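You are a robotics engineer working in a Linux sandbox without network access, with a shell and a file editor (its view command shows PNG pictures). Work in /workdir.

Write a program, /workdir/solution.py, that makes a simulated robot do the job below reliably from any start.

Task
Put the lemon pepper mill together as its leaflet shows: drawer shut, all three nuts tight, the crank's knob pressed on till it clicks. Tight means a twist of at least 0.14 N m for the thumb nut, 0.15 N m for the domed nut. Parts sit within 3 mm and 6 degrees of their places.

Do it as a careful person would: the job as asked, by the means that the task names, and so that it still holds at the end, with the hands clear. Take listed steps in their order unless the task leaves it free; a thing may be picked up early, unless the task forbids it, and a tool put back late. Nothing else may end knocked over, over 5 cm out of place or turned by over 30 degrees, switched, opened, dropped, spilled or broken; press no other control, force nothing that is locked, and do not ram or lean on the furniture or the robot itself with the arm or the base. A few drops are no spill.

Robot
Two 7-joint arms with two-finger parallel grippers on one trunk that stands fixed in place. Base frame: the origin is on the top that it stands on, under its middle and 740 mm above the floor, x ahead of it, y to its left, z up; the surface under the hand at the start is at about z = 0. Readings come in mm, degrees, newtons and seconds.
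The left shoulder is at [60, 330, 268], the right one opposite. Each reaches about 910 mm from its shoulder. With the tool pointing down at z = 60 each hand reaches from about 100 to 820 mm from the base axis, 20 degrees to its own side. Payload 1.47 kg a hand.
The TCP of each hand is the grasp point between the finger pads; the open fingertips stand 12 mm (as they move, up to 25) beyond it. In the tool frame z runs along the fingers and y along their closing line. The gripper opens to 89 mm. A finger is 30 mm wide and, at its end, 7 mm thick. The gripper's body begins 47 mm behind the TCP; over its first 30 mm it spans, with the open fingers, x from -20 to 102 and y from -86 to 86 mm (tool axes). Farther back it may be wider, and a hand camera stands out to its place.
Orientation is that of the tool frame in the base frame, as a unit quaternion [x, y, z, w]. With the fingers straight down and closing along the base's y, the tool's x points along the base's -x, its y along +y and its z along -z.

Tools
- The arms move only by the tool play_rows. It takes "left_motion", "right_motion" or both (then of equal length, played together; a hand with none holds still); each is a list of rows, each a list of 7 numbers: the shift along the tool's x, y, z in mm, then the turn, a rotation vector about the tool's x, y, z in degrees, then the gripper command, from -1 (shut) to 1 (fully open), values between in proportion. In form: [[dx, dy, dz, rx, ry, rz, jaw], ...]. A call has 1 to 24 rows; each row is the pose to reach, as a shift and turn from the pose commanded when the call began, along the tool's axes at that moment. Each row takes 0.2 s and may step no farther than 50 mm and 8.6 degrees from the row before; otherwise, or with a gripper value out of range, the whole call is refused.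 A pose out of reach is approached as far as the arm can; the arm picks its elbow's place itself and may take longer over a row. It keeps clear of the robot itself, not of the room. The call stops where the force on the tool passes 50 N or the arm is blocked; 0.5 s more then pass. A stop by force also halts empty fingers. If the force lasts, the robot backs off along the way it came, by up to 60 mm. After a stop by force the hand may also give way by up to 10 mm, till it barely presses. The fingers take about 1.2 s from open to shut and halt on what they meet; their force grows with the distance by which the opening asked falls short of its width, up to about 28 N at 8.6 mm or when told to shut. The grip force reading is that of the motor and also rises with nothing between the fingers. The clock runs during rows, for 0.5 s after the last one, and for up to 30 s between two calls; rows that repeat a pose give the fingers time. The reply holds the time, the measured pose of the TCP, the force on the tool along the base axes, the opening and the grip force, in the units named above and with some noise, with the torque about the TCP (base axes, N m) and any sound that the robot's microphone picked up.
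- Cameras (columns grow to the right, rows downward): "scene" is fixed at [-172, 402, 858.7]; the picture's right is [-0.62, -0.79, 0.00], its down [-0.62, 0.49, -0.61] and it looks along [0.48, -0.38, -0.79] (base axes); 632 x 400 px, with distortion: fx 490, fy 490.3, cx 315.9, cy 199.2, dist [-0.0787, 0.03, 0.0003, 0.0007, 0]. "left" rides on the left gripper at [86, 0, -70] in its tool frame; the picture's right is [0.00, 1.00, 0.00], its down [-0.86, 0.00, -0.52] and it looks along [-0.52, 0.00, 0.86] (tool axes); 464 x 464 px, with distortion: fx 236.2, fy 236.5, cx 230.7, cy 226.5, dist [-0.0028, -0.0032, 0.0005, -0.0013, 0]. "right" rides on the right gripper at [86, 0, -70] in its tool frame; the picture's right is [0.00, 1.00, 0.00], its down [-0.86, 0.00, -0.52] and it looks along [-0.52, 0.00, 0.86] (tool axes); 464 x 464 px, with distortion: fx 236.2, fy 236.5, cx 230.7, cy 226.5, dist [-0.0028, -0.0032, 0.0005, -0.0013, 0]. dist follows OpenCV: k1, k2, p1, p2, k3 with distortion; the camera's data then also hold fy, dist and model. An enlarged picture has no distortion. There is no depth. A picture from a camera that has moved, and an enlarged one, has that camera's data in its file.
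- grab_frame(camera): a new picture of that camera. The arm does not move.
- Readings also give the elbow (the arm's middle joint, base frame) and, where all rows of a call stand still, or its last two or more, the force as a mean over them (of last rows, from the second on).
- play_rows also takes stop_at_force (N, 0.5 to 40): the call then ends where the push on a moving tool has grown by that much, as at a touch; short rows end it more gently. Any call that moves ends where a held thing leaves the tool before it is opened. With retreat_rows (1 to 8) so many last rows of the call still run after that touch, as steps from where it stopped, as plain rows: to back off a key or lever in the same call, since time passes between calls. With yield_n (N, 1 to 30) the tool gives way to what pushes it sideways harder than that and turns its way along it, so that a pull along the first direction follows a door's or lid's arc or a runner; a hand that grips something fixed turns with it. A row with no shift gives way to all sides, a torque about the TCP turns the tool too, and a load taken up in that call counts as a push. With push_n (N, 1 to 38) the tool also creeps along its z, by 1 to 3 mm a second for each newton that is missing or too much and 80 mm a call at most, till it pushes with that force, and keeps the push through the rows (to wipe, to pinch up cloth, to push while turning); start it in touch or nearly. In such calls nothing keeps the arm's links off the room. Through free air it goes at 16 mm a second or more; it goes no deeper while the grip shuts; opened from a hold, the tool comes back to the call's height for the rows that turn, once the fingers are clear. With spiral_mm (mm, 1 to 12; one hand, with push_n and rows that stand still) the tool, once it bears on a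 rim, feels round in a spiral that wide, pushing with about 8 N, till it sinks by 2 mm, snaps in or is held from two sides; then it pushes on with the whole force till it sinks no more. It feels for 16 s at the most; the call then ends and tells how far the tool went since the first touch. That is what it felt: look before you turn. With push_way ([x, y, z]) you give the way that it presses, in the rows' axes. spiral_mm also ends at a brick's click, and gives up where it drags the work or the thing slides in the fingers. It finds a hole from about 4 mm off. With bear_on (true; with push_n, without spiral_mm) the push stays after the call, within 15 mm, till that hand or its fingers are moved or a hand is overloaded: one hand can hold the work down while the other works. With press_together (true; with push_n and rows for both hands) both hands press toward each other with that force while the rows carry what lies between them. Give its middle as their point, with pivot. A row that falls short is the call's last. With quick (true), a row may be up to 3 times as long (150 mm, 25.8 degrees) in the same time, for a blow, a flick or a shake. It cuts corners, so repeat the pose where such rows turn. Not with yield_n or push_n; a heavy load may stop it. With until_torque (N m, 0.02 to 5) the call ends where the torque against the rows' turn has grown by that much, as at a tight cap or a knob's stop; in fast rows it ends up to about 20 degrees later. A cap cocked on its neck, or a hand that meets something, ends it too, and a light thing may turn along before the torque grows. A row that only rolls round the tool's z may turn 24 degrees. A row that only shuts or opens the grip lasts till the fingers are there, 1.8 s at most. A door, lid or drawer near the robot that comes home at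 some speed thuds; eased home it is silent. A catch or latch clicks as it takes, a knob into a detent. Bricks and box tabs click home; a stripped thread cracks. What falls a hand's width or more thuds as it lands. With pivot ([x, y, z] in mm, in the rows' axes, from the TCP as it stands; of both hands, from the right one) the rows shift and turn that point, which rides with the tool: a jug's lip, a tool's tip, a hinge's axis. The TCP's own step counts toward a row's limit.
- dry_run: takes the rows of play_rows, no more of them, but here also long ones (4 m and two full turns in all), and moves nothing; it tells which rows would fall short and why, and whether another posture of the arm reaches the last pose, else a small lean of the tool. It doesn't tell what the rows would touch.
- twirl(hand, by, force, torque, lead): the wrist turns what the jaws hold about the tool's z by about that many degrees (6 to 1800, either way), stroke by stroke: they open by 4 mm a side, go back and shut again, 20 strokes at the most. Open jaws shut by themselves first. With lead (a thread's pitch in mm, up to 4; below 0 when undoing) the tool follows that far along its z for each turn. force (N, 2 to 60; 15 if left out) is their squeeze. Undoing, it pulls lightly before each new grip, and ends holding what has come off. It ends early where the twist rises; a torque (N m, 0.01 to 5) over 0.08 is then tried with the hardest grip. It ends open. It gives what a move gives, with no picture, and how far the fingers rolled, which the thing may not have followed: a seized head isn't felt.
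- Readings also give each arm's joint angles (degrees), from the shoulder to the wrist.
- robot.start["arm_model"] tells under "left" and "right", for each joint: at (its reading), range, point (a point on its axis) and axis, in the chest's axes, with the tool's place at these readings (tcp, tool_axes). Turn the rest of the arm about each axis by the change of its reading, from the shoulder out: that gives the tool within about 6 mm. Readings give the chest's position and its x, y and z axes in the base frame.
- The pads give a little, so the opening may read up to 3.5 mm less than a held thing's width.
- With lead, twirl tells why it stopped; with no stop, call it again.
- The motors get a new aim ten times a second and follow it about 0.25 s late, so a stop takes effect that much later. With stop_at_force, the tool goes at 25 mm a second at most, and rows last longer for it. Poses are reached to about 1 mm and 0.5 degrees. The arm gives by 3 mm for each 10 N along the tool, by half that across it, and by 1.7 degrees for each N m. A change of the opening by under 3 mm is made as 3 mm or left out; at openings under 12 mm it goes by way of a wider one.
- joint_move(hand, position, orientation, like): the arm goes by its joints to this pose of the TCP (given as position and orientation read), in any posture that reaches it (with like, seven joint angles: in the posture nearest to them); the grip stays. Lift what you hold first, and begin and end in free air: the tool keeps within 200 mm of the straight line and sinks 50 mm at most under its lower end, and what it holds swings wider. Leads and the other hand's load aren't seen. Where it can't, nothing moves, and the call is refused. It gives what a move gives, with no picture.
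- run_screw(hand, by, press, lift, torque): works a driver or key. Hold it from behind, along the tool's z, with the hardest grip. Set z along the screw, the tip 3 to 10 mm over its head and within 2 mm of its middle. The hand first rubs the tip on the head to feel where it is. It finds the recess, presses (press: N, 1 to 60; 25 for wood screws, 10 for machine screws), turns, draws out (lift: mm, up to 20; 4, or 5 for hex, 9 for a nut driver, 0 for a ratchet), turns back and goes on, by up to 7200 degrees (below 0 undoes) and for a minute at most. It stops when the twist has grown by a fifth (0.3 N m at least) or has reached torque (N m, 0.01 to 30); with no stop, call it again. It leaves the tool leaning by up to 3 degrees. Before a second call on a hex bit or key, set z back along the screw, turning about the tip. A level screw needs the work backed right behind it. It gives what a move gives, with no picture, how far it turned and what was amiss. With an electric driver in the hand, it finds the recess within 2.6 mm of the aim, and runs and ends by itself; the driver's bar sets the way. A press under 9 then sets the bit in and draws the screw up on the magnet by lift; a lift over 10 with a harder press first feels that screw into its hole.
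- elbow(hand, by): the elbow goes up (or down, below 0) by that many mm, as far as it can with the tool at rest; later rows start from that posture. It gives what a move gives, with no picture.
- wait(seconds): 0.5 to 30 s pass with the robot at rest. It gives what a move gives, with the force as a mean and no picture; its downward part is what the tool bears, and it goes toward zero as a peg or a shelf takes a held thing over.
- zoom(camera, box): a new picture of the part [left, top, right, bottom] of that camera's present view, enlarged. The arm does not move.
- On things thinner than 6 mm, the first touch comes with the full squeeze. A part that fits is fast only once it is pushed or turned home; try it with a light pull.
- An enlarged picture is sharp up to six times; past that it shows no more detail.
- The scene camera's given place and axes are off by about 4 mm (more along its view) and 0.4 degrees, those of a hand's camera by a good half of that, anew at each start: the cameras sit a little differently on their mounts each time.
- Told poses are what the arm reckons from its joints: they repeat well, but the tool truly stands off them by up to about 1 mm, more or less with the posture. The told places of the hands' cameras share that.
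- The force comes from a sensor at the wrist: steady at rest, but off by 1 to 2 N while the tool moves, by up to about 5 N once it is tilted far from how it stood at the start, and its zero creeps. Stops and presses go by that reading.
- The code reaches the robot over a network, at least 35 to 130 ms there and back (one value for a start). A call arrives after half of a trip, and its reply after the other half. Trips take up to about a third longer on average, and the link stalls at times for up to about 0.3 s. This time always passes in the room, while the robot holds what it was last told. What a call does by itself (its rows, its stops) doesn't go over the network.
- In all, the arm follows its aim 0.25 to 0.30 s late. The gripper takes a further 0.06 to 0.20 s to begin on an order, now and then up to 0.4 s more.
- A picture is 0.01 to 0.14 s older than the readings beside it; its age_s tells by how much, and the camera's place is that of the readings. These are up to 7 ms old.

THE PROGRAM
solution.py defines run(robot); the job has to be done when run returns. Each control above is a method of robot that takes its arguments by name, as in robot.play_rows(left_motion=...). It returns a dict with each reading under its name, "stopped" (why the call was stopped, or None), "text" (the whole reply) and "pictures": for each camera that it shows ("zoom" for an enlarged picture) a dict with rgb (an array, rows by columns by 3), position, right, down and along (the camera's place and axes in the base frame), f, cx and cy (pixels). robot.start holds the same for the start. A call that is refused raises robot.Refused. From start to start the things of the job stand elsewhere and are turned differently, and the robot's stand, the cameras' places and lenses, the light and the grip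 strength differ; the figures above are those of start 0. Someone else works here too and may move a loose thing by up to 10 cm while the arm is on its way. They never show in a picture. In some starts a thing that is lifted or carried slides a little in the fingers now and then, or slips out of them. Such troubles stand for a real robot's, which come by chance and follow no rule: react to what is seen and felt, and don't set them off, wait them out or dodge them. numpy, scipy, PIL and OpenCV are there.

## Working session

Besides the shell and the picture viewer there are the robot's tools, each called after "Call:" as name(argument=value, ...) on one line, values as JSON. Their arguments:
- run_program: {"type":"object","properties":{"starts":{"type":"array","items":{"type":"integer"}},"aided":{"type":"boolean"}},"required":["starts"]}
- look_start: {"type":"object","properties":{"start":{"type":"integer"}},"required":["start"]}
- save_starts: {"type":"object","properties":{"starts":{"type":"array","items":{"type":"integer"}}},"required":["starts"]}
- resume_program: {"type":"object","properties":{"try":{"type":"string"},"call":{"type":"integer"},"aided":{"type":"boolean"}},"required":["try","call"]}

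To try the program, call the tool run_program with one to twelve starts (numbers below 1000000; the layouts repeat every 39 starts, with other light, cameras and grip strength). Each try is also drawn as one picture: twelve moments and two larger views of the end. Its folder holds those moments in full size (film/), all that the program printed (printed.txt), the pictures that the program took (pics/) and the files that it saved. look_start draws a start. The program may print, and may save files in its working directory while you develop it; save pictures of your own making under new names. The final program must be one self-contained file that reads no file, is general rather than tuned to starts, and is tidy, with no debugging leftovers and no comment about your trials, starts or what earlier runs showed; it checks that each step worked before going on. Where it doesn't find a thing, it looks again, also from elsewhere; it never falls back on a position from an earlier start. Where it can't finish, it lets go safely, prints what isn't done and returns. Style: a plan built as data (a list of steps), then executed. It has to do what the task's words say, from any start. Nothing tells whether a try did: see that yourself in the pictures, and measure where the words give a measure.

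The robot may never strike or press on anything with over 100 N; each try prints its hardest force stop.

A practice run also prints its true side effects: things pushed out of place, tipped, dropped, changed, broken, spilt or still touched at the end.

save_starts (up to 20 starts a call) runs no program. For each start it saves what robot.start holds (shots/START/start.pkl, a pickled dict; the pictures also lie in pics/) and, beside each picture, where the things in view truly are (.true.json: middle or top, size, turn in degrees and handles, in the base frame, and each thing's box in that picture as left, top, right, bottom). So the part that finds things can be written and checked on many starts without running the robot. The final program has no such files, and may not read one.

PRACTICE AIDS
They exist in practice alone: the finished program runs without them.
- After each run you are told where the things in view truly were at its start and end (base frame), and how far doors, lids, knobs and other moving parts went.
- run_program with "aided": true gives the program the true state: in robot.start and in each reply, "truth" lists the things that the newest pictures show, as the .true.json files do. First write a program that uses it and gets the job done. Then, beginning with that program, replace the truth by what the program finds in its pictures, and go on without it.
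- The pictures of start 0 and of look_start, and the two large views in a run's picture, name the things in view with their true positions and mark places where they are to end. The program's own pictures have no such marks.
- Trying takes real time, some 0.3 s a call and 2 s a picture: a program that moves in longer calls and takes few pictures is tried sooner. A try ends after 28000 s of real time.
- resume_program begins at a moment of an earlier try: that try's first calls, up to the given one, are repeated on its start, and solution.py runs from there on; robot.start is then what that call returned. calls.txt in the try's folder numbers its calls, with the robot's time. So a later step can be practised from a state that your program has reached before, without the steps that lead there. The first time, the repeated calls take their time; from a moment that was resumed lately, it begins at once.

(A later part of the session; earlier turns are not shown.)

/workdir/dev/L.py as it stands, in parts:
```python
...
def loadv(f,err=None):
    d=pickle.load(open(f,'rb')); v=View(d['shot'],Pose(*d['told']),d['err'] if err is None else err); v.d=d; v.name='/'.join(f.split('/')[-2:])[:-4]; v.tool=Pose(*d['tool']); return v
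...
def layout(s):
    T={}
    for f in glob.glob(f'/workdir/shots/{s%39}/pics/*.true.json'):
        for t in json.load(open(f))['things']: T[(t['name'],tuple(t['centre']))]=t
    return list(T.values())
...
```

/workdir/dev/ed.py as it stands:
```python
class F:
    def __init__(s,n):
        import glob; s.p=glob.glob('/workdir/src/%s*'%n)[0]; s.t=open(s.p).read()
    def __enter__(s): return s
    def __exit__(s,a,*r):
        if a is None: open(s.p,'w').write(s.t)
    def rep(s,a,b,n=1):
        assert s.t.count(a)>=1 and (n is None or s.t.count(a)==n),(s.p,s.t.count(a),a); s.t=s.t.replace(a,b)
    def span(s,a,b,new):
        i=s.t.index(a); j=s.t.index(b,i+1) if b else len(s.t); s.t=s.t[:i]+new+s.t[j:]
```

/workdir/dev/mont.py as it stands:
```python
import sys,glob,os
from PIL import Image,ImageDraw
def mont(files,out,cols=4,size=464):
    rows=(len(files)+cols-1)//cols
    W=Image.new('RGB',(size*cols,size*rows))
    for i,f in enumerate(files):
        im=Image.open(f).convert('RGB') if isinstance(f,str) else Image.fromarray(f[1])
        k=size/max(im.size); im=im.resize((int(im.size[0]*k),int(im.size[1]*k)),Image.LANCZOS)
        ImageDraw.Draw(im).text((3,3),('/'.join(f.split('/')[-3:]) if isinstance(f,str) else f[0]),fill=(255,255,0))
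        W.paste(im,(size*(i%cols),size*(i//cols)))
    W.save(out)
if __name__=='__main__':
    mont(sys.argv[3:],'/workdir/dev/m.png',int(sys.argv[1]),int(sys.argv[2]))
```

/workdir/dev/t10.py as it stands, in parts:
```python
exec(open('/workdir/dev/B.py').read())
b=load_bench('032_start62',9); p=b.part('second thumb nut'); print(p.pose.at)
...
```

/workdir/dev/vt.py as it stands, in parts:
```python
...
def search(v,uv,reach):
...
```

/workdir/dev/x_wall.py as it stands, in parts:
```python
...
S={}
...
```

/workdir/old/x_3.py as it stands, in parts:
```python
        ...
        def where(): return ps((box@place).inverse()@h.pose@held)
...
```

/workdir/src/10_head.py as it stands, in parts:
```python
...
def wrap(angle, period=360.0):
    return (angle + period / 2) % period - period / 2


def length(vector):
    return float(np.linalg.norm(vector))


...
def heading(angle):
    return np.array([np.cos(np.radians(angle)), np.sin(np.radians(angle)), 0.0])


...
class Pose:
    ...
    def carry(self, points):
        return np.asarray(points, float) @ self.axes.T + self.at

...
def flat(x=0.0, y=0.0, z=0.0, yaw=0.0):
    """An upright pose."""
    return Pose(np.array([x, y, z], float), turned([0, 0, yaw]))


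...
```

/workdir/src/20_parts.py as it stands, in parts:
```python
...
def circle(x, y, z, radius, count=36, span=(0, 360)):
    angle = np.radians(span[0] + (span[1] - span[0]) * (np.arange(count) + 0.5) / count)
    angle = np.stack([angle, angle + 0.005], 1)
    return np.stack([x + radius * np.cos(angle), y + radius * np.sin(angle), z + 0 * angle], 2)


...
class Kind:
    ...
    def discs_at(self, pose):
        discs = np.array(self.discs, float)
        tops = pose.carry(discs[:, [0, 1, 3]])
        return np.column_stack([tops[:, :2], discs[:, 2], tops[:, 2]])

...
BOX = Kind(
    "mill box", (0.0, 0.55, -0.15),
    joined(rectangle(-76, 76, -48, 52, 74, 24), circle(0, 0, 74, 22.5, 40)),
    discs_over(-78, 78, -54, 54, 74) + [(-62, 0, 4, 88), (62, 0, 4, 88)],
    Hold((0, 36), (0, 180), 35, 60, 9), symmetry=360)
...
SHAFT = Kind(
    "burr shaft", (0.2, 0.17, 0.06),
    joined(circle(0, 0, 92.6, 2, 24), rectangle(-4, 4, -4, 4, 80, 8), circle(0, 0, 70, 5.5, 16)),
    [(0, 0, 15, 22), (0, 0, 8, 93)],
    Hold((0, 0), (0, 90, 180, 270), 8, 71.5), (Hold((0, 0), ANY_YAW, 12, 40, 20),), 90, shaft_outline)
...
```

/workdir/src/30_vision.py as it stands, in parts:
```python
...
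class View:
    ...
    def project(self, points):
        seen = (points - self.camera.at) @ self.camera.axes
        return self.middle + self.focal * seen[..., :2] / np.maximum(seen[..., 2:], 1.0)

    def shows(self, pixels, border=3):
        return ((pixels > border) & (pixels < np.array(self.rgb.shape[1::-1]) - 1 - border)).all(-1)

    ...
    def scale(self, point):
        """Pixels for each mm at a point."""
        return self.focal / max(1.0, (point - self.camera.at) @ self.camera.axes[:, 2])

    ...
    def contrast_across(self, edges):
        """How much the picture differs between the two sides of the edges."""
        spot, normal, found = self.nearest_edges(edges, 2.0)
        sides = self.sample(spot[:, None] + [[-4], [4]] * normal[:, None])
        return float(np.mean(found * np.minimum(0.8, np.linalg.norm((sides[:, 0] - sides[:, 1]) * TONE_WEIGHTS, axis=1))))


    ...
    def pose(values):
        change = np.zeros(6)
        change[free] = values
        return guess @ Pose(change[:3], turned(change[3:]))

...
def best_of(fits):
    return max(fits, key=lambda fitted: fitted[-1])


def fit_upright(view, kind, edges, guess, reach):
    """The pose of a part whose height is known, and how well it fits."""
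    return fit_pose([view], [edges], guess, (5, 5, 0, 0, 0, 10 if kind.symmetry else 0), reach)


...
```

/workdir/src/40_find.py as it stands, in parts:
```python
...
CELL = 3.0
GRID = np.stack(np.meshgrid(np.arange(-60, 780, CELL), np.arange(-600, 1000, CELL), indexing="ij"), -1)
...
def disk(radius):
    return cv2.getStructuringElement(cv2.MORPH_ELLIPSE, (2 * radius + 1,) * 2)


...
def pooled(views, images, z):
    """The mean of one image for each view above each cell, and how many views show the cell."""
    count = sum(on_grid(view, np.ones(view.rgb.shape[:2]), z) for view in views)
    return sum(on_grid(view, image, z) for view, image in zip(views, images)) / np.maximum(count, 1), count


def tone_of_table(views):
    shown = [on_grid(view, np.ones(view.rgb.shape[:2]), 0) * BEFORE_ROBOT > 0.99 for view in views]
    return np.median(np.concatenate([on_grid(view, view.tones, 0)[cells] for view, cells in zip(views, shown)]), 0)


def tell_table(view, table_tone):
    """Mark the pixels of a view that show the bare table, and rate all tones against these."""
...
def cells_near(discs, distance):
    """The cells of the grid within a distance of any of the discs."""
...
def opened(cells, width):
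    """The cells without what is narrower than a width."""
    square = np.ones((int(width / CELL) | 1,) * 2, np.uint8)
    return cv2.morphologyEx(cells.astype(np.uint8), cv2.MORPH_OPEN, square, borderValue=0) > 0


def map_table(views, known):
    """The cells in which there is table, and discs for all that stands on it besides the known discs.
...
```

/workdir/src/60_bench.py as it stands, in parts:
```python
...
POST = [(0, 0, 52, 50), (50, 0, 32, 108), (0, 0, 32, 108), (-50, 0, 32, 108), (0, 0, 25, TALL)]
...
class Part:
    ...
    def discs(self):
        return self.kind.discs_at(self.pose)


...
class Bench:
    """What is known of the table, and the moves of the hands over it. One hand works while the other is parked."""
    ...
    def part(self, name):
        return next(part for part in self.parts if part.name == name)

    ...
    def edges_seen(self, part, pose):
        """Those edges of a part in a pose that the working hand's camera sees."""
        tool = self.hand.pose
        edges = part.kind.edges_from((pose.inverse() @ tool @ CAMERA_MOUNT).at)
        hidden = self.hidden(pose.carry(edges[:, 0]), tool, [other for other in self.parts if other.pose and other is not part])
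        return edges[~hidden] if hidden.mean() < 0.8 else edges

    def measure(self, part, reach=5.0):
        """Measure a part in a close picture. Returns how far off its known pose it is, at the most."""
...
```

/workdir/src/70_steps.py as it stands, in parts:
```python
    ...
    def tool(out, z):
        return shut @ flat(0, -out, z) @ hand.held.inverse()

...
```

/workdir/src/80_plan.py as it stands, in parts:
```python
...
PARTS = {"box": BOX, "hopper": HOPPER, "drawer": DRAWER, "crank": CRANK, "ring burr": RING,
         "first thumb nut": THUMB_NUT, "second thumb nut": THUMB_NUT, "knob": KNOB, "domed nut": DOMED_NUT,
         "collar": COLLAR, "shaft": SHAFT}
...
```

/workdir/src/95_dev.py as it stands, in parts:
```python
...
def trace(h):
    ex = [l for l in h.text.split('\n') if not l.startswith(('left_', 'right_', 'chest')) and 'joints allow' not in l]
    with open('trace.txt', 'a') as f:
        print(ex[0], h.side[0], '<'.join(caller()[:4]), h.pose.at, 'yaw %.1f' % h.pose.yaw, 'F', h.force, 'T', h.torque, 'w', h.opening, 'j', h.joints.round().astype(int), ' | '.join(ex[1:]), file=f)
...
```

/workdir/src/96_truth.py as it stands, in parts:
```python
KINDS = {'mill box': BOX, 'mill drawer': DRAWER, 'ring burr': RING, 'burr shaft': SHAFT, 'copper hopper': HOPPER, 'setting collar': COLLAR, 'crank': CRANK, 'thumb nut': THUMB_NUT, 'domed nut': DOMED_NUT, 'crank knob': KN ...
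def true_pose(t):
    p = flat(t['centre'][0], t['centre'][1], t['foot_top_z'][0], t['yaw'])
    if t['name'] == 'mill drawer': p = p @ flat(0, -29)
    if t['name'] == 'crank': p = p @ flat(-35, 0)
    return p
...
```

```bash
cd /workdir && python3 dev/L.py 4 380 runs/044_start37/v042* runs/044_start37/v050* runs/032_start37/v072* runs/045_start232/v042*; grep -n "take hopper" -A14 runs/045_start232/trace.txt | sed -n 17,34p | sed -E 's/ T \[[^]]*\]//; s/ j \[[^]]*\]//; s/follow<//; s/  +/ /g' | grep -v "rest<\|PIC" | cut -c1-120
```

```text
186:## take hopper left (0, 0) lean 0 cost 11.6
187-t: 269.4 l open_to<take<bring<set_on [414.4 178.9 70.9] yaw -124.6 F [-0.3 0.1 0.2] w 74.8 
190-## fit hopper [416.15 180.89 0. ] yaw 85.8 tilt 0.0 q 0.89 n 176 moved [1.67 1.77 0. ] 0.3 TRUE-est [-0.15 0.11 0. ]
191-t: 271.3 l move<take<bring [415.6 180.7 70.9] yaw -124.1 F [-0.2 -0.1 0.2] w 74.8 
192-t: 273.2 l feel<take<bring [416.3 180.7 44.3] yaw -124.1 F [-0.2 0. 0.1] w 74.8 
193-t: 274.0 l move<settle<take [416.3 180.7 42.3] yaw -124.1 F [-0.2 0. 0.2] w 74.8 
194-t: 275.9 l open_to<take<bring<set_on [416.2 180.6 42.4] yaw -124.1 F [-0.8 0.2 0.9] w 58.4 
197-## fit hopper [416.37 180.73 0. ] yaw 85.8 tilt 0.0 q 0.84 n 173 moved [ 0.22 -0.16 0. ] 0.0 TRUE-est [-0.37 0.27 0.
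198-t: 278.0 l move<take<bring [415.5 180.8 56.9] yaw -124.1 F [ 0. -0.1 -1.4] w 58.4 
199-t: 283.6 l move<travel<go_to_best [316.3 72.5 150.7] yaw 97.2 F [-0.1 0.1 -1.2] w 58.0 
200-t: 285.3 l move<travel<go_to_best [288.9 42.2 177.6] yaw 57.7 F [ 0.1 0.1 -1.4] w 58.0 
--
243:## take hopper left (0, 0) lean 0 cost 1.3
244-t: 354.2 l open_to<take<bring<set_on [ 375. -209.8 70.9] yaw 115.1 F [-0.2 0.1 0.5] w 74.3 
```

View /workdir/dev/m.png

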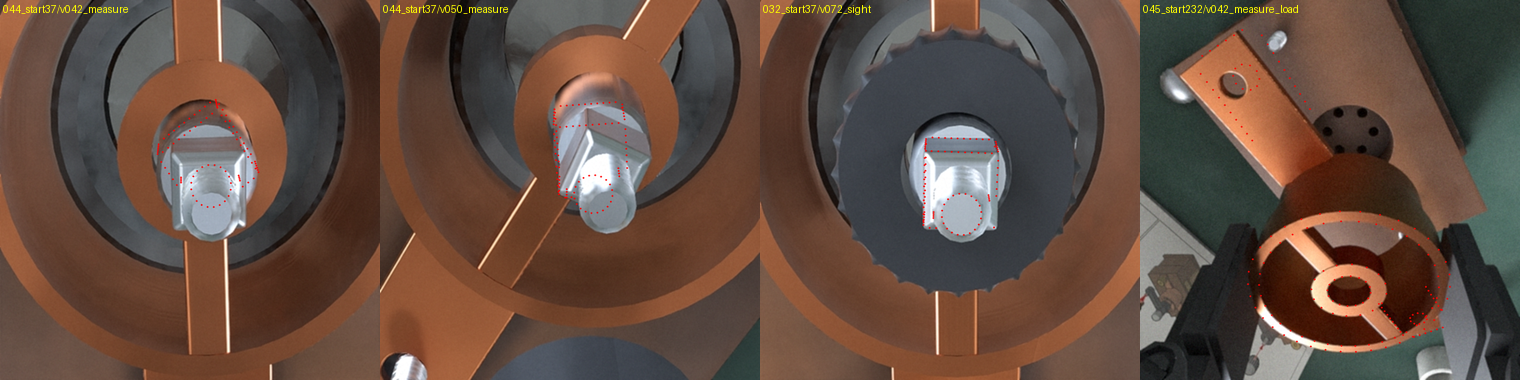

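```bash
cd /workdir && cat > dev/reg.py <<'E'
exec(open('/workdir/dev/B.py').read())
import time
def cases(pattern):
    for tr in sorted(glob.glob('/workdir/runs/%s/trace.txt'%pattern)):
        pic=None
        for l in open(tr):
            if l.startswith('PIC'): pic=l.split()[1]
            elif l.startswith('## fit') and pic and ('_measure' in pic or '_sight' in pic) and 'crank' not in pic:
                name=l[7:l.index(' [')]; at=np.array(re.search(r'\[([^]]*)\]',l).group(1).split(),float)
                f=os.path.dirname(tr)+'/'+pic+'.pkl'
                if os.path.exists(f) and name in PARTS: yield f,name,at
class FH(Hand):
    def __init__(s,v): s.pose=v.tool; s.opening=v.d['opening']; s.load=None; s.v=v
    def look_at(s,*a): return s.v
def fake(f,name,at):
    v=loadv(f); b=Bench.__new__(Bench); b.hand=FH(v); b.box=None
    T=[t for t in v.d['truth'] or [] if t['name'] in KINDS]
    b.parts=[Part(t['name'],KINDS[t['name']],true_pose(t)) for t in T]
    c=[(p,t) for p,t in zip(b.parts,T) if p.kind is PARTS[name]]
    if not c: return None
    p,t=min(c,key=lambda c:length(c[0].pose.at-at))
    if t['tilt']>1 or length(p.pose.at-at)>8: return None
    return b,p,v
E
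cat > dev/t30.py <<'E'
exec(open('/workdir/dev/reg.py').read())
from collections import Counter
C=list(cases('0[34]*')); print(Counter(c[1] for c in C))
H={}
for s in range(39):
    for t in layout(s):
        if t['name'] not in KINDS: H.setdefault(t['name'],[]).append((t['foot_top_z'][1],tuple(t['size'])))
for k,v in H.items(): print(k,len(v),max(v))
E
python3 dev/t30.py
```

```text
Counter({'shaft': 166, 'domed nut': 115, 'ring burr': 108, 'box': 100, 'crank': 88, 'hopper': 75, 'drawer': 53, 'first thumb nut': 39, 'second thumb nut': 13, 'collar': 8, 'knob': 4})
leaflet 41 (265.0, (420.0, 193.0, 265.0))
juice glass 39 (62.0, (44.0, 44.0, 62.0))
large cone 21 (55.0, (54.0, 54.0, 55.0))
spouted juice bowl 18 (40.0, (111.0, 145.0, 40.0))
juicer base 3 (107.0, (112.0, 181.0, 107.0))
drip coaster 5 (16.0, (56.0, 56.0, 16.0))
```

```bash
cd /workdir && cat > dev/t31.py <<'E'
exec(open('/workdir/dev/reg.py').read())
rng=np.random.default_rng(int(sys.argv[2]) if len(sys.argv)>2 else 0)
def note_fit(view,part,edges,pose,q): Q[0]=q
Q=[0]
from collections import defaultdict
by=defaultdict(list)
for c in cases(sys.argv[3] if len(sys.argv)>3 else '0[345678]*'): by[PARTS[c[1]].name].append(c)
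for k,C in by.items():
    if sys.argv[1]!='all' and not any(a in k for a in sys.argv[1].split(',')): continue
    E=[]; t0=time.time()
    for c in C[::max(1,len(C)//(40 if sys.argv[1]=='all' else 200))]:
        r=fake(*c)
        if not r: continue
        b,p,v=r; true=p.pose
        p.pose=true@flat(*rng.uniform(-2.5,2.5,2),0,rng.uniform(-1,1)*(45 if p.kind is SHAFT else 2 if p.kind is BOX else 6))
        try: b.measure(p); e=length((p.pose.at-true.at)[:2]); dy=abs(wrap(p.pose.yaw-true.yaw,p.kind.symmetry)) if p.kind.symmetry else 0
        except Trouble: e,dy=99,0
        E.append((e,dy,Q[0],v.name))
    bad=[e for e in E if e[0]>2 or e[1]>(6 if 'shaft' in k else 2.2)]
    print(k,len(E),'bad',len(bad),'med %.2f'%np.median([e[0] for e in E]),'q',np.percentile([e[2] for e in E if e not in bad],[0,10,50]),'%.2fs'%((time.time()-t0)/len(E)),[('%.1f %.1f %.2f %s'%e) for e in bad[:5]])
E
python3 dev/t31.py all
```

```text
drawer 49 bad 2 med 1.00 q [0.64 0.76 0.89] 0.07s ['5.1 0.0 0.60 031_start37/v032_sight', '4.9 0.3 0.58 031_start37/v035_sight']
ring burr 51 bad 0 med 0.59 q [0.68 0.74 0.9 ] 0.05s []
hopper 70 bad 9 med 0.56 q [0.73 0.83 0.88] 0.07s ['0.6 6.4 0.62 032_start47/v048_sight', '0.9 6.2 0.67 032_start62/v064_sight', '0.9 6.7 0.68 032_start62/v068_sight', '0.4 7.6 0.73 043_start115/v037_measure_load', '1.1 5.2 0.71 043_start154/v037_measure_load']
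crank 41 bad 0 med 0.62 q [0.7  0.73 0.89] 0.06s []
mill box 50 bad 0 med 0.56 q [0.92 0.95 0.99] 0.05s []
burr shaft 40 bad 4 med 0.60 q [0.65 0.87 0.97] 0.12s ['99.0 0.0 0.52 040_start115/v041_measure', '0.4 17.4 0.58 040_start37/v042_measure', '0.7 39.2 0.66 041_start37/v034_measure', '4.5 15.1 0.61 043_start37/v041_measure']
thumb nut 52 bad 1 med 0.62 q [0.89 0.96 1.  ] 0.05s ['99.0 0.0 0.23 039_start37/v023_measure']
setting collar 8 bad 1 med 0.52 q [0.94 0.95 0.98] 0.05s ['7.9 0.0 0.62 032_start47/v067_sight']
domed nut 54 bad 0 med 0.72 q [0.76 0.77 0.85] 0.06s []
crank knob 3 bad 0 med 0.32 q [0.89 0.91 0.95] 0.05s []
```

```bash
cd /workdir && cp -r src old/src_1800 && python3 - <<'E'
import sys; sys.path.insert(0,'dev')
from ed import F
with F('30') as f:
    f.span('def refit_upright','def fit_mount','''def search_upright(view, kind, edges_at, guess, reach):
    """The best of the fits from guesses all round one, for a single fit may catch on the wrong edges.

    The function edges_at gives the edges to be seen of the part in a pose.
    """
    def tried(edges, start, reach):
        pose, quality = fit_upright(view, kind, edges, start, reach)
        return pose, quality, quality ** POWER * view.contrast_across(pose.carry(edges))

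    def round_about(pose, jump):
        edges = edges_at(pose)
        return [tried(edges, pose, jump)] + [tried(edges, pose @ flat(*jump * heading(way)), jump / 2)
                                             for way in range(0, 360, 90)]

    twists = {0: [0], 90: [0, -18, 18, -36, 36]}.get(kind.symmetry, [0, -5, 5])
    best = best_of(fitted for twist in twists for fitted in round_about(guess @ flat(yaw=twist), 0.8 * reach))
    return best_of([best, *round_about(best[0], 2.0)])[:2]


POWER = 2


''')
with F('60') as f:
    f.span('        guesses = [part.pose @ flat(yaw=twist)','        note_fit(view, part, edges','''        edges = self.edges_seen(part, part.pose)
        view = self.hand.look_at(part.pose.carry(edges), 6 + reach)
        pose, quality = search_upright(view, part.kind, partial(self.edges_seen, part), part.pose, reach)
''')
E
for p in 1 2 4; do sed -i "s/^POWER = .*/POWER = $p/" src/30_vision.py; echo POWER $p; python3 dev/t31.py all | cut -c1-250; done
```

```text
POWER 1
drawer 49 bad 0 med 0.99 q [0.64 0.76 0.89] 0.20s []
ring burr 51 bad 0 med 0.59 q [0.68 0.75 0.9 ] 0.06s []
hopper 70 bad 0 med 0.56 q [0.76 0.84 0.89] 0.20s []
crank 41 bad 0 med 0.64 q [0.68 0.75 0.9 ] 0.15s []
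mill box 50 bad 0 med 0.57 q [0.93 0.96 1.  ] 0.13s []
burr shaft 40 bad 4 med 0.58 q [0.69 0.87 0.97] 0.27s ['2.0 9.0 0.65 039_start76/v037_measure', '2.2 0.3 0.56 040_start115/v041_measure', '0.5 34.5 0.61 040_start37/v042_measure', '4.5 26.7 0.61 043_start37/v041_measure']
thumb nut 52 bad 1 med 0.62 q [0.89 0.96 1.  ] 0.07s ['99.0 0.0 0.23 039_start37/v023_measure']
setting collar 8 bad 0 med 0.47 q [0.65 0.85 0.98] 0.07s []
domed nut 54 bad 0 med 0.73 q [0.77 0.81 0.87] 0.09s []
crank knob 3 bad 0 med 0.32 q [0.91 0.92 0.97] 0.07s []
POWER 2
drawer 49 bad 0 med 0.99 q [0.64 0.77 0.89] 0.23s []
ring burr 51 bad 0 med 0.59 q [0.68 0.75 0.9 ] 0.07s []
hopper 70 bad 0 med 0.56 q [0.76 0.84 0.89] 0.22s []
crank 41 bad 0 med 0.63 q [0.68 0.75 0.9 ] 0.15s []
mill box 50 bad 0 med 0.57 q [0.93 0.96 1.  ] 0.13s []
burr shaft 40 bad 3 med 0.58 q [0.69 0.84 0.97] 0.26s ['2.2 0.6 0.58 040_start115/v041_measure', '0.5 34.5 0.61 040_start37/v042_measure', '4.5 26.7 0.61 043_start37/v041_measure']
thumb nut 52 bad 1 med 0.62 q [0.89 0.96 1.  ] 0.06s ['99.0 0.0 0.23 039_start37/v023_measure']
setting collar 8 bad 0 med 0.47 q [0.65 0.85 0.98] 0.06s []
domed nut 54 bad 0 med 0.73 q [0.77 0.83 0.87] 0.08s []
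crank knob 3 bad 0 med 0.32 q [0.91 0.92 0.97] 0.06s []
POWER 4
drawer 49 bad 0 med 0.99 q [0.64 0.77 0.89] 0.21s []
ring burr 51 bad 0 med 0.59 q [0.68 0.75 0.9 ] 0.07s []
hopper 70 bad 0 med 0.56 q [0.76 0.84 0.89] 0.21s []
crank 41 bad 0 med 0.63 q [0.68 0.76 0.9 ] 0.15s []
mill box 50 bad 0 med 0.57 q [0.93 0.96 1.  ] 0.14s []
burr shaft 40 bad 2 med 0.58 q [0.75 0.85 0.97] 0.28s ['2.2 0.6 0.58 040_start115/v041_measure', '0.5 34.5 0.61 040_start37/v042_measure']
thumb nut 52 bad 1 med 0.62 q [0.89 0.96 1.  ] 0.07s ['99.0 0.0 0.23 039_start37/v023_measure']
setting collar 8 bad 0 med 0.47 q [0.65 0.85 0.98] 0.07s []
domed nut 54 bad 0 med 0.73 q [0.77 0.83 0.87] 0.09s []
crank knob 3 bad 0 med 0.32 q [0.91 0.92 0.97] 0.07s []
```

```bash
cd /workdir && python3 - <<'E'
import sys; sys.path.insert(0,'dev')
from ed import F
with F('30') as f:
    f.rep('''POWER = 4


''',''); f.rep('** POWER','** 4')
E
python3 dev/L.py 4 380 runs/040_start115/v041* runs/040_start37/v042* runs/032_start37/v078* runs/043_start37/v041*; for r in 040_start115/v041 040_start37/v042 043_start37/v041; do grep -A1 "PIC ${r#*/}" runs/${r%/*}/trace.txt | tail -1 | sed -E 's/  +/ /g'; done
```

```text
## fit shaft [289.56 42.27 56. ] yaw -78.6 tilt 0.0 q 0.93 n 28 moved [-0.02 -0.1 0. ] 10.8 TRUE-est [-0.56 0.73 0. ] dyaw -10.4 tilt 0
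## fit shaft [289.65 42.76 56. ] yaw -93.3 tilt 0.0 q 0.89 n 28 moved [ 0.05 -0.05 0. ] -3.2 TRUE-est [0.35 0.24 0. ] dyaw 1.3 tilt 0
## fit shaft [289.38 42.36 56. ] yaw 86.3 tilt 0.0 q 0.94 n 96 moved [ 0. -0.43 0. ] 1.7 TRUE-est [-0.38 -0.36 0. ] dyaw 0.7 tilt 0
```

View /workdir/dev/m.png

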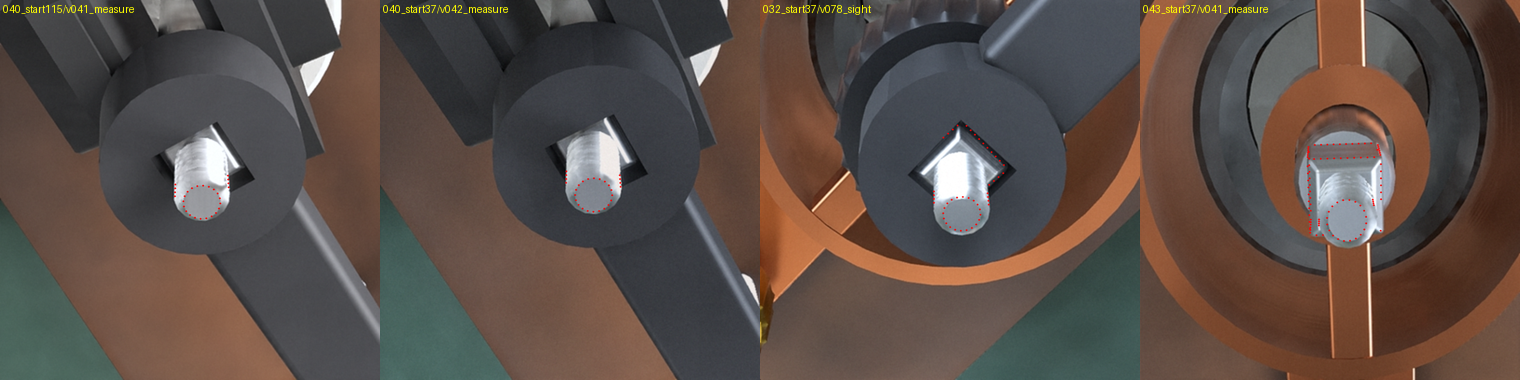

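```bash
cd /workdir && python3 - <<'E'
import sys; sys.path.insert(0,'dev')
from ed import F
with F('30') as f:
    f.span('    def round_about','def fit_mount','''    def round_about(pose, jump):
        edges = edges_at(pose)
        return [tried(edges, pose, jump)] + [tried(edges, pose @ flat(*jump * heading(way)), jump / 2)
                                             for way in range(0, 360, 60)]

    twists = {0: [0], 90: [0, -18, 18, -36, 36]}.get(kind.symmetry, [0, -5, 5])
    best = best_of(fitted for twist in twists for fitted in round_about(guess @ flat(yaw=twist), 0.7 * reach))
    return best_of([best, *round_about(best[0], 2.0), *round_about(guess, 1.5)])[:2]


''')
E
python3 dev/t31.py all 1 | cut -c1-250;  python3 dev/t31.py shaft 2 | cut -c1-300; cat dev/t21.py | head -40; ls runs/030_start62 | head -40 | tr '\n' ' '
```

```text
drawer 49 bad 0 med 0.99 q [0.65 0.75 0.89] 0.32s []
ring burr 51 bad 0 med 0.59 q [0.69 0.74 0.9 ] 0.13s []
hopper 70 bad 0 med 0.56 q [0.76 0.84 0.89] 0.31s []
crank 41 bad 0 med 0.62 q [0.71 0.73 0.91] 0.23s []
mill box 50 bad 0 med 0.57 q [0.93 0.97 1.  ] 0.20s []
burr shaft 40 bad 1 med 0.60 q [0.56 0.81 0.96] 0.34s ['1.8 6.2 0.73 043_start37/v041_measure']
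thumb nut 52 bad 1 med 0.62 q [0.93 0.96 1.  ] 0.10s ['99.0 0.0 0.21 039_start37/v023_measure']
setting collar 8 bad 0 med 0.47 q [0.77 0.83 0.96] 0.11s []
domed nut 54 bad 0 med 0.72 q [0.76 0.81 0.86] 0.14s []
crank knob 3 bad 0 med 0.32 q [0.89 0.89 0.91] 0.11s []
burr shaft 163 bad 5 med 0.59 q [0.58 0.9  0.97] 0.36s ['2.4 3.8 0.71 040_start37/v035_measure', '0.4 34.8 0.61 040_start37/v042_measure', '99.0 0.0 0.55 041_start115/v041_measure', '0.7 16.0 0.58 041_start154/v042_measure', '3.4 34.0 0.66 043_start37/v041_measure']
import pickle,glob,re,numpy as np,cv2,sys
for run in ('041_start37','041_start115'):
    tot={}
    for l in open('runs/%s/trace.txt'%run):
        m=re.match(r'## x pic (\d+) (.*?) (\d+)\.0 \[.*(t \d \d \d)',l)
        if m: tot[int(m[1])]=(m[2],int(m[3]),m[4])
    out=[]
    for k,(tag,t,tl) in tot.items():
        d=pickle.load(open(glob.glob('runs/%s/v%03d*.pkl'%(run,k))[0],'rb')); g=d['shot']['rgb'].astype(float).mean(2); H=len(g); s=H/400
        g=np.log(cv2.GaussianBlur(g,(0,0),1.2)+8)
        def edge(c0,c1,r0,r1):
            p=np.diff(g[:,int(c0*s):int(c1*s)],axis=0).clip(0).mean(1); i=int(r0*s)+np.argmax(p[int(r0*s):int(r1*s)])
            w=p[i-3:i+4]; return (i+(w*np.arange(-3,4)).sum()/w.sum())/s
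        out.append('%s %d %s nut %.1f hub %.1f'%(tag,t,tl,edge(210,232,300,390),edge(210,232,150,205)))
    print(run,H); print('\n'.join('%-52s %s'%p for p in zip(out[:22],out[22:]+['']*3)))
calls.txt film film.png pics printed.txt solution.py trace.txt v001_x.pkl v002_x.pkl v003_x.pkl v004_x.pkl v005_x.pkl v006_x.pkl v007_x.pkl v008_x.pkl v009_x.pkl v010_x.pkl v011_x.pkl v012_x.pkl v013_x.pkl v014_x.pkl v015_x.pkl v016_x.pkl 
```

```bash
cd /workdir && cat > dev/S.py <<'E'
exec(open('/workdir/dev/B.py').read())
def surveys(d):
    out=[];cur=[]
    for f in sorted(glob.glob(d+'/v*.pkl')):
        if f.endswith(('_x.pkl','_overview.pkl')): cur.append(f)
        elif cur: out.append(cur); cur=[]
    return out+([cur] if cur else [])
def load_survey(d,k=0):
    V=[loadv(f) for f in surveys(d)[k]]
    V=[v for v in V if v.tool.at[2]>300]
    for side in ('left','right'):
        W=[v for v in V if v.d['side']==side]; tone=tone_of_table(W)
        for v in W: tell_table(v,tone)
    return V
def true_parts(V):
    T={}
    for v in V:
        for t in v.d['truth'] or []: T[(t['name'],tuple(t['centre']))]=t
    return list(T.values())
E
cat > dev/t32.py <<'E'
exec(open('/workdir/dev/S.py').read())
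ims=[]
for d in sys.argv[1:]:
    V=load_survey('/workdir/runs/'+d); T=true_parts(V)
    known=np.concatenate([KINDS[t['name']].discs_at(true_pose(t)) for t in T if t['name'] in KINDS]+[np.array(POST+[(60,s*330,68,14) for s in(-1,1)],float)])
    on,cl=map_table(V,known)
    im=np.full((840,1600,3),40,np.uint8); im[cv2.resize(on.astype(np.uint8),(1600,840))>0]=(50,80,70)
    P=lambda x,y:(int(y+600),int(x+60))
    for x,y,r,t in cl: cv2.circle(im,P(x,y),int(r),(60,60,255) if t<35 else (0,200,200) if t<55 else (0,220,0) if t<75 else (255,220,0) if t<100 else (255,60,0) if t<125 else (int(t*.9),)*3,-1)
    for x,y,r,t in known: cv2.circle(im,P(x,y),int(r),(255,255,255),1)
    for t in T:
        if t['name'] not in KINDS:
            c=flat(*t['centre'][:2],0,t['yaw']).carry(np.array([[-1,-1,0],[1,-1,0],[1,1,0],[-1,1,0]])*t['size']/2)
            cv2.polylines(im,[np.array([P(*p[:2]) for p in c])],True,(255,0,255),2)
    ims.append((d+' '+','.join(t['name'][:7] for t in T if t['name'] not in KINDS),im[::-1,::-1][:,250:].copy()))
mont(ims,'/workdir/dev/m.png',3,620)
E
cat dev/mont.py; python3 - <<'E'
exec(open('/workdir/dev/L.py').read().split("if __name")[0])
print([s for s in range(39) if any(t['name']=='juicer base' for t in layout(s))],[s for s in range(39) if sum(t['name']=='leaflet' for t in layout(s))>1])
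print([(s,t['centre']) for s in range(39) for t in layout(s) if t['name']=='juicer base'])
E
python3 dev/t32.py 030_start{42,45,46,47,48,51,58,62,63}
```

```text
import sys,glob,os
from PIL import Image,ImageDraw
def mont(files,out,cols=4,size=464):
    rows=(len(files)+cols-1)//cols
    W=Image.new('RGB',(size*cols,size*rows))
    for i,f in enumerate(files):
        im=Image.open(f).convert('RGB') if isinstance(f,str) else Image.fromarray(f[1])
        k=size/max(im.size); im=im.resize((int(im.size[0]*k),int(im.size[1]*k)),Image.LANCZOS)
        ImageDraw.Draw(im).text((3,3),('/'.join(f.split('/')[-3:]) if isinstance(f,str) else f[0]),fill=(255,255,0))
        W.paste(im,(size*(i%cols),size*(i//cols)))
    W.save(out)
if __name__=='__main__':
    mont(sys.argv[3:],'/workdir/dev/m.png',int(sys.argv[1]),int(sys.argv[2]))
[3, 7, 38] [3, 24, 30]
[(3, [331.0, -175.0, 54.0]), (7, [331.0, -175.0, 54.0]), (38, [331.0, -275.0, 54.0])]
```

View /workdir/dev/m.png

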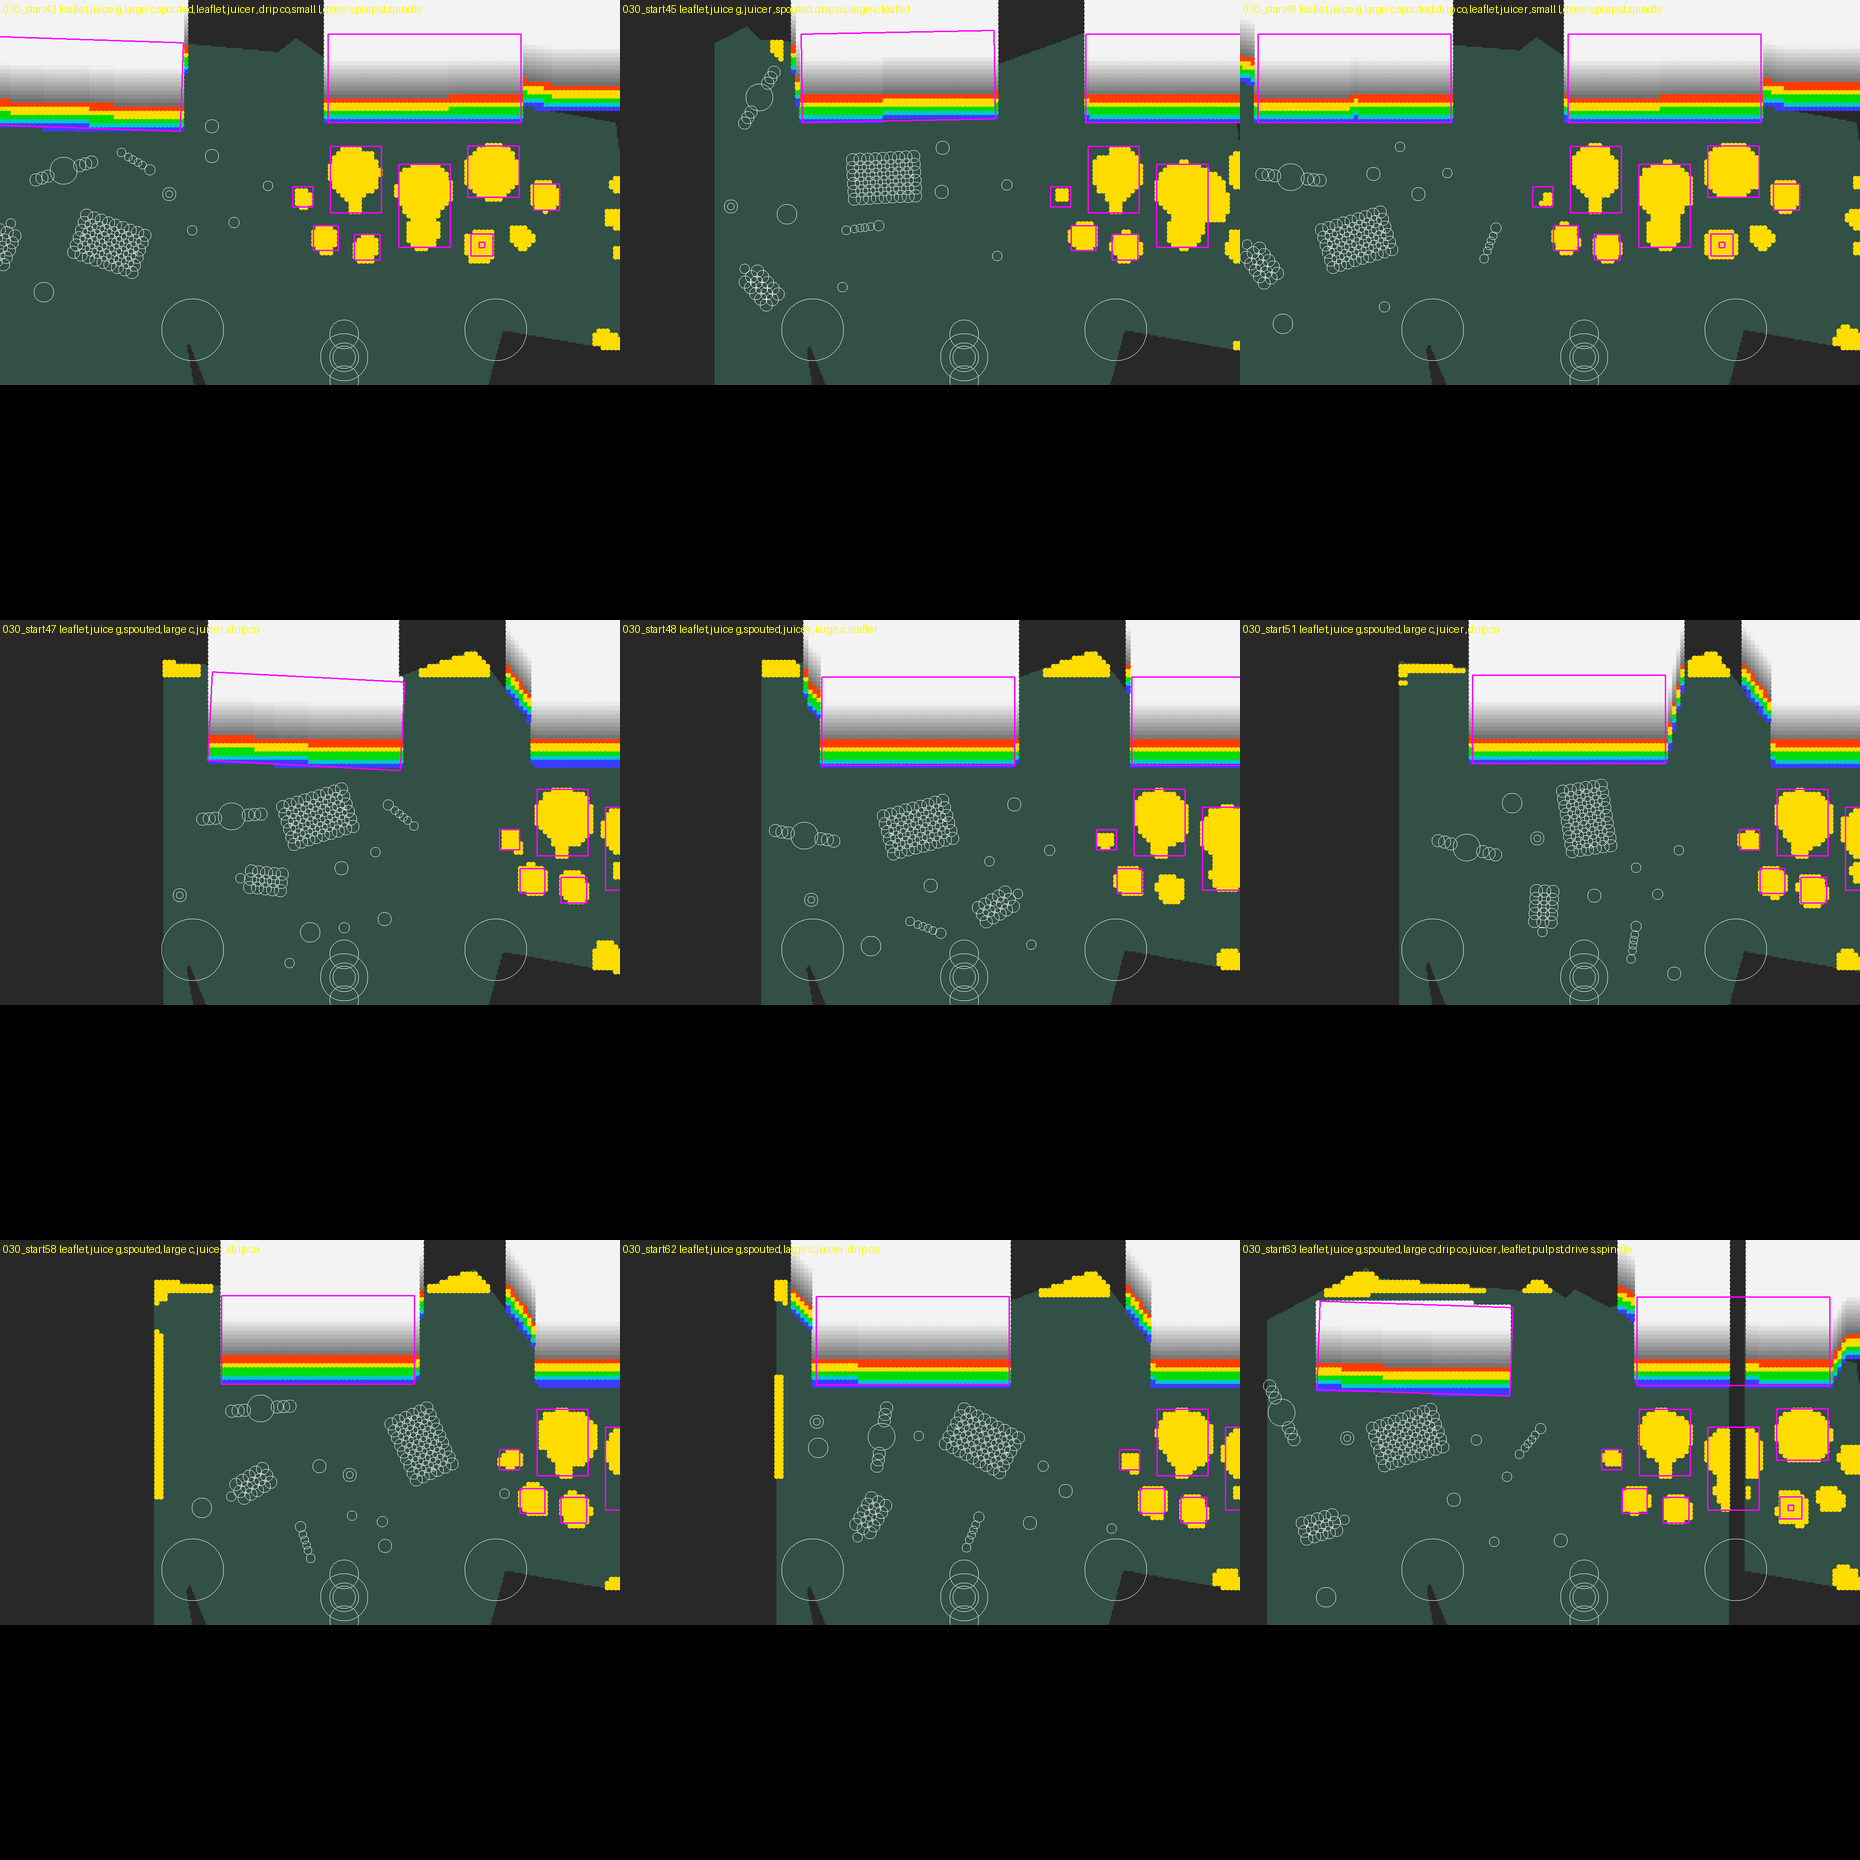

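```bash
cd /workdir && python3 - <<'E'
import sys; sys.path.insert(0,'dev')
from ed import F
with F('40') as f:
    f.span('def map_table',None,'''def map_table(views, known):
    """The cells in which there is table, and discs for all that stands on it besides the known discs.

    Very wide things are leaflets that lean back. Others are as high as the views allow at their highest spot.
    """
    covered = [~view.bare for view in views]
    share, count = pooled(views, covered, 8)
    bare = (count > 0.99) & (share < 0.85)
    strips = np.flatnonzero(bare.sum(0) * CELL > 150)
    inside = np.minimum(GRID[..., 1] - GRID[0, strips[0], 1], GRID[0, strips[-1], 1] - GRID[..., 1])
    unknown = (inside > 20) & ~bare & ~cells_near(known, 20)
    leaflets = opened(unknown & (GRID[..., 0] > 300), 150)
    things = opened(unknown & (count > 0.99), 15) & (cv2.dilate(leaflets.astype(np.uint8), disk(4)) == 0)
    tops, standing = 70.0 * things, things
    for z in (70, 85, 100):
        standing = opened(standing & (pooled(views, covered, z)[0] > 0.85), 15)
        tops[things & (cv2.dilate(standing.astype(np.uint8), disk(5)) > 0)] = z + 15
    tops[leaflets] = np.minimum(270, 12 + 1.8 * CELL * leaflets.cumsum(0))[leaflets]
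    spots, tops = GRID[::3, ::3], tops[::3, ::3]
    return (inside > 0) & (count > 0.99), np.column_stack([spots[tops > 0], np.full((tops > 0).sum(), 6.5), tops[tops > 0]])
''')
    f.rep("Others are as high as the views allow at their highest spot.","Others are as high as a glass, or higher if the views allow that.")
E
sed -i "s/im\[::-1,::-1\]\[:,250:\].copy()/im[::-1,::-1][200:760,1040:].copy()/; s/m.png',3,620/m.png',6,250/" dev/t32.py; python3 dev/t32.py 030_start{42,45,47,58,62,63}; python3 - <<'E'
exec(open('/workdir/dev/S.py').read())
for t in true_parts(load_survey('/workdir/runs/030_start46')):
    if t['name'] not in KINDS: print(t['name'],t['centre'],t['size'])
E
```

```text
leaflet [609.0, 500.0, 133.0] [420.0, 193.0, 265.0]
juice glass [350.0, 90.0, 31.0] [44.0, 44.0, 62.0]
large cone [260.0, 40.0, 28.0] [54.0, 54.0, 55.0]
spouted juice bowl [388.0, -25.0, 20.0] [111.0, 145.0, 40.0]
drip coaster [240.0, -50.0, 8.0] [56.0, 56.0, 16.0]
leaflet [609.0, -175.0, 133.0] [420.0, 193.0, 265.0]
juicer base [331.0, -175.0, 54.0] [112.0, 181.0, 107.0]
small lemon half [350.0, -440.0, 18.0] [57.0, 57.0, 36.0]
drive spindle [245.0, -300.0, 39.0] [12.0, 12.0, 70.0]
pulp strainer [405.0, -325.0, 15.0] [112.0, 112.0, 30.0]
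spindle holder [245.0, -300.0, 12.0] [48.0, 48.0, 24.0]
```

View /workdir/dev/m.png

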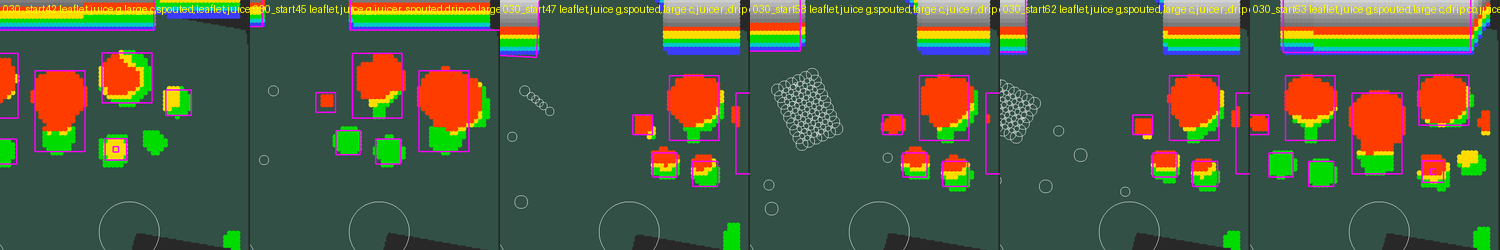

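```bash
cd /workdir && python3 - <<'E'
import sys; sys.path.insert(0,'dev')
from ed import F
with F('40') as f:
    f.span("    Very wide things","    bare = (count",'''    Very wide things are leaflets that lean back; wide ones are taken to be as high as a pot, the others as a glass.
    """
    share, count = pooled(views, [~view.bare for view in views], 8)
''')
    f.span("    tops, standing =","    tops[leaflets] =",'''    tops = things * np.where(widened(opened(things, 75), 24), 110.0, 66.0)
''')
    f.rep("& (cv2.dilate(leaflets.astype(np.uint8), disk(4)) == 0)","& ~widened(leaflets, 12)")
    f.rep("def map_table",'''def widened(cells, distance):
    return cv2.dilate(cells.astype(np.uint8), disk(int(distance / CELL))) > 0


def map_table''')
E
python3 dev/t32.py 030_start{42,45,47,58,62,63}; cp dev/m.png dev/m0.png; grep -n "PIC" runs/043_start232/trace.txt | sed -n 36,50p | tr '\n' ' '; grep "fit ring" runs/043_start232/trace.txt | sed -E 's/  +/ /g' | tail -4; ls runs/043_start232/v*measure*
```

```text
184:PIC v036_overview 187:PIC v037_overview 190:PIC v038_overview 193:PIC v039_overview 208:PIC v040_measure 216:PIC v041_measure 227:PIC v042_overview 230:PIC v043_overview 233:PIC v044_overview 236:PIC v045_overview 239:PIC v046_overview 248:PIC v047_overview 251:PIC v048_overview 254:PIC v049_overview 257:PIC v050_overview ## fit ring burr [370.87 349.01 0. ] yaw 0.0 tilt 0.0 q 0.92 n 72 moved [0.18 0.45 0. ] 0.0 TRUE-est [ 0.13 -1.01 0. ] dyaw 0.0 tilt 0
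## fit ring burr [409.35 350.48 0. ] yaw 0.0 tilt 0.0 q 0.12 n 72 moved [-2.02 7.88 0. ] 0.0 TRUE-est [ 2.65 -8.48 -7. ] dyaw 0.0 tilt 90
## fit ring burr [412.28 349.45 0. ] yaw 0.0 tilt 0.0 q 0.15 n 72 moved [0.32 6.41 0. ] 0.0 TRUE-est [-0.28 -7.45 -7. ] dyaw 0.0 tilt 90
## fit ring burr [415.86 349.53 0. ] yaw 0.0 tilt 0.0 q 0.14 n 72 moved [9.1 6.21 0. ] 0.0 TRUE-est [-3.86 -7.53 -7. ] dyaw 0.0 tilt 90
runs/043_start232/v023_measure.pkl
runs/043_start232/v024_measure.pkl
runs/043_start232/v025_measure.pkl
runs/043_start232/v040_measure.pkl
runs/043_start232/v041_measure.pkl
runs/043_start232/v056_measure.pkl
runs/043_start232/v057_measure.pkl
runs/043_start232/v072_measure.pkl
```

View /workdir/dev/m0.png

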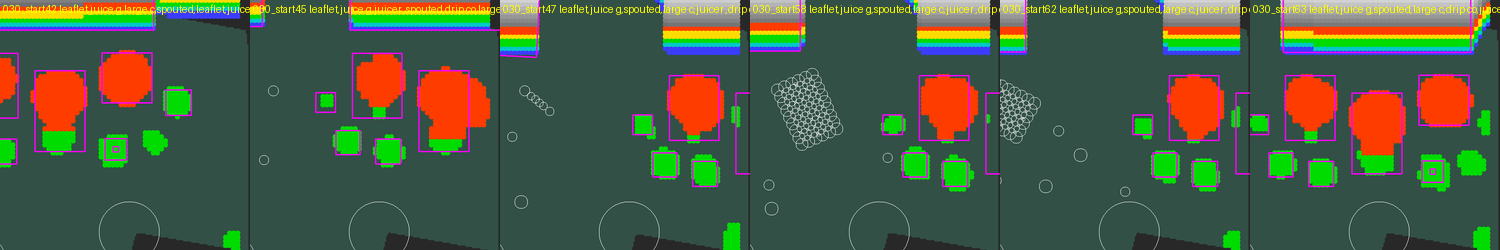

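```bash
cd /workdir && python3 - <<'E'
import sys; sys.path.insert(0,'dev')
from ed import F
with F('40') as f:
    f.rep("    tops = things *","    things |= widened(things & ~widened(opened(things, 39), 12), 9)       # only a part of a clear glass shows\n    tops = things *")
exec(open('/workdir/dev/S.py').read())
ims=[]
for n in ('v040','v056'): v=loadv('/workdir/runs/043_start232/%s_measure.pkl'%n); ims.append((n,v.rgb))
best={}
for d in ('030_start42','030_start45','030_start47','030_start58','030_start62'):
    for v in load_survey('/workdir/runs/'+d):
        for t in v.d['truth']:
            if t['name'] in('burr shaft','ring burr','thumb nut','setting collar'):
                c=np.array(t['centre']); w=v.camera.at-c; sl=np.degrees(np.arctan2(length(w[:2]),w[2])); p=v.project(c)
                if v.shows(p,70): best.setdefault(t['name'],[]).append((sl,v,p,t))
for k,L in best.items():
    sl,v,p,t=max(L,key=lambda a:a[0]); r=int(v.scale(np.array(t['centre']))*(50 if 'shaft' in k else 30)); x,y=p.astype(int)
    ims.append(('%s %d'%(k,sl),v.rgb[max(0,y-r):y+r,max(0,x-r):x+r]))
mont(ims,'/workdir/dev/m.png',6,260)
E
```

```text
(no output)
```

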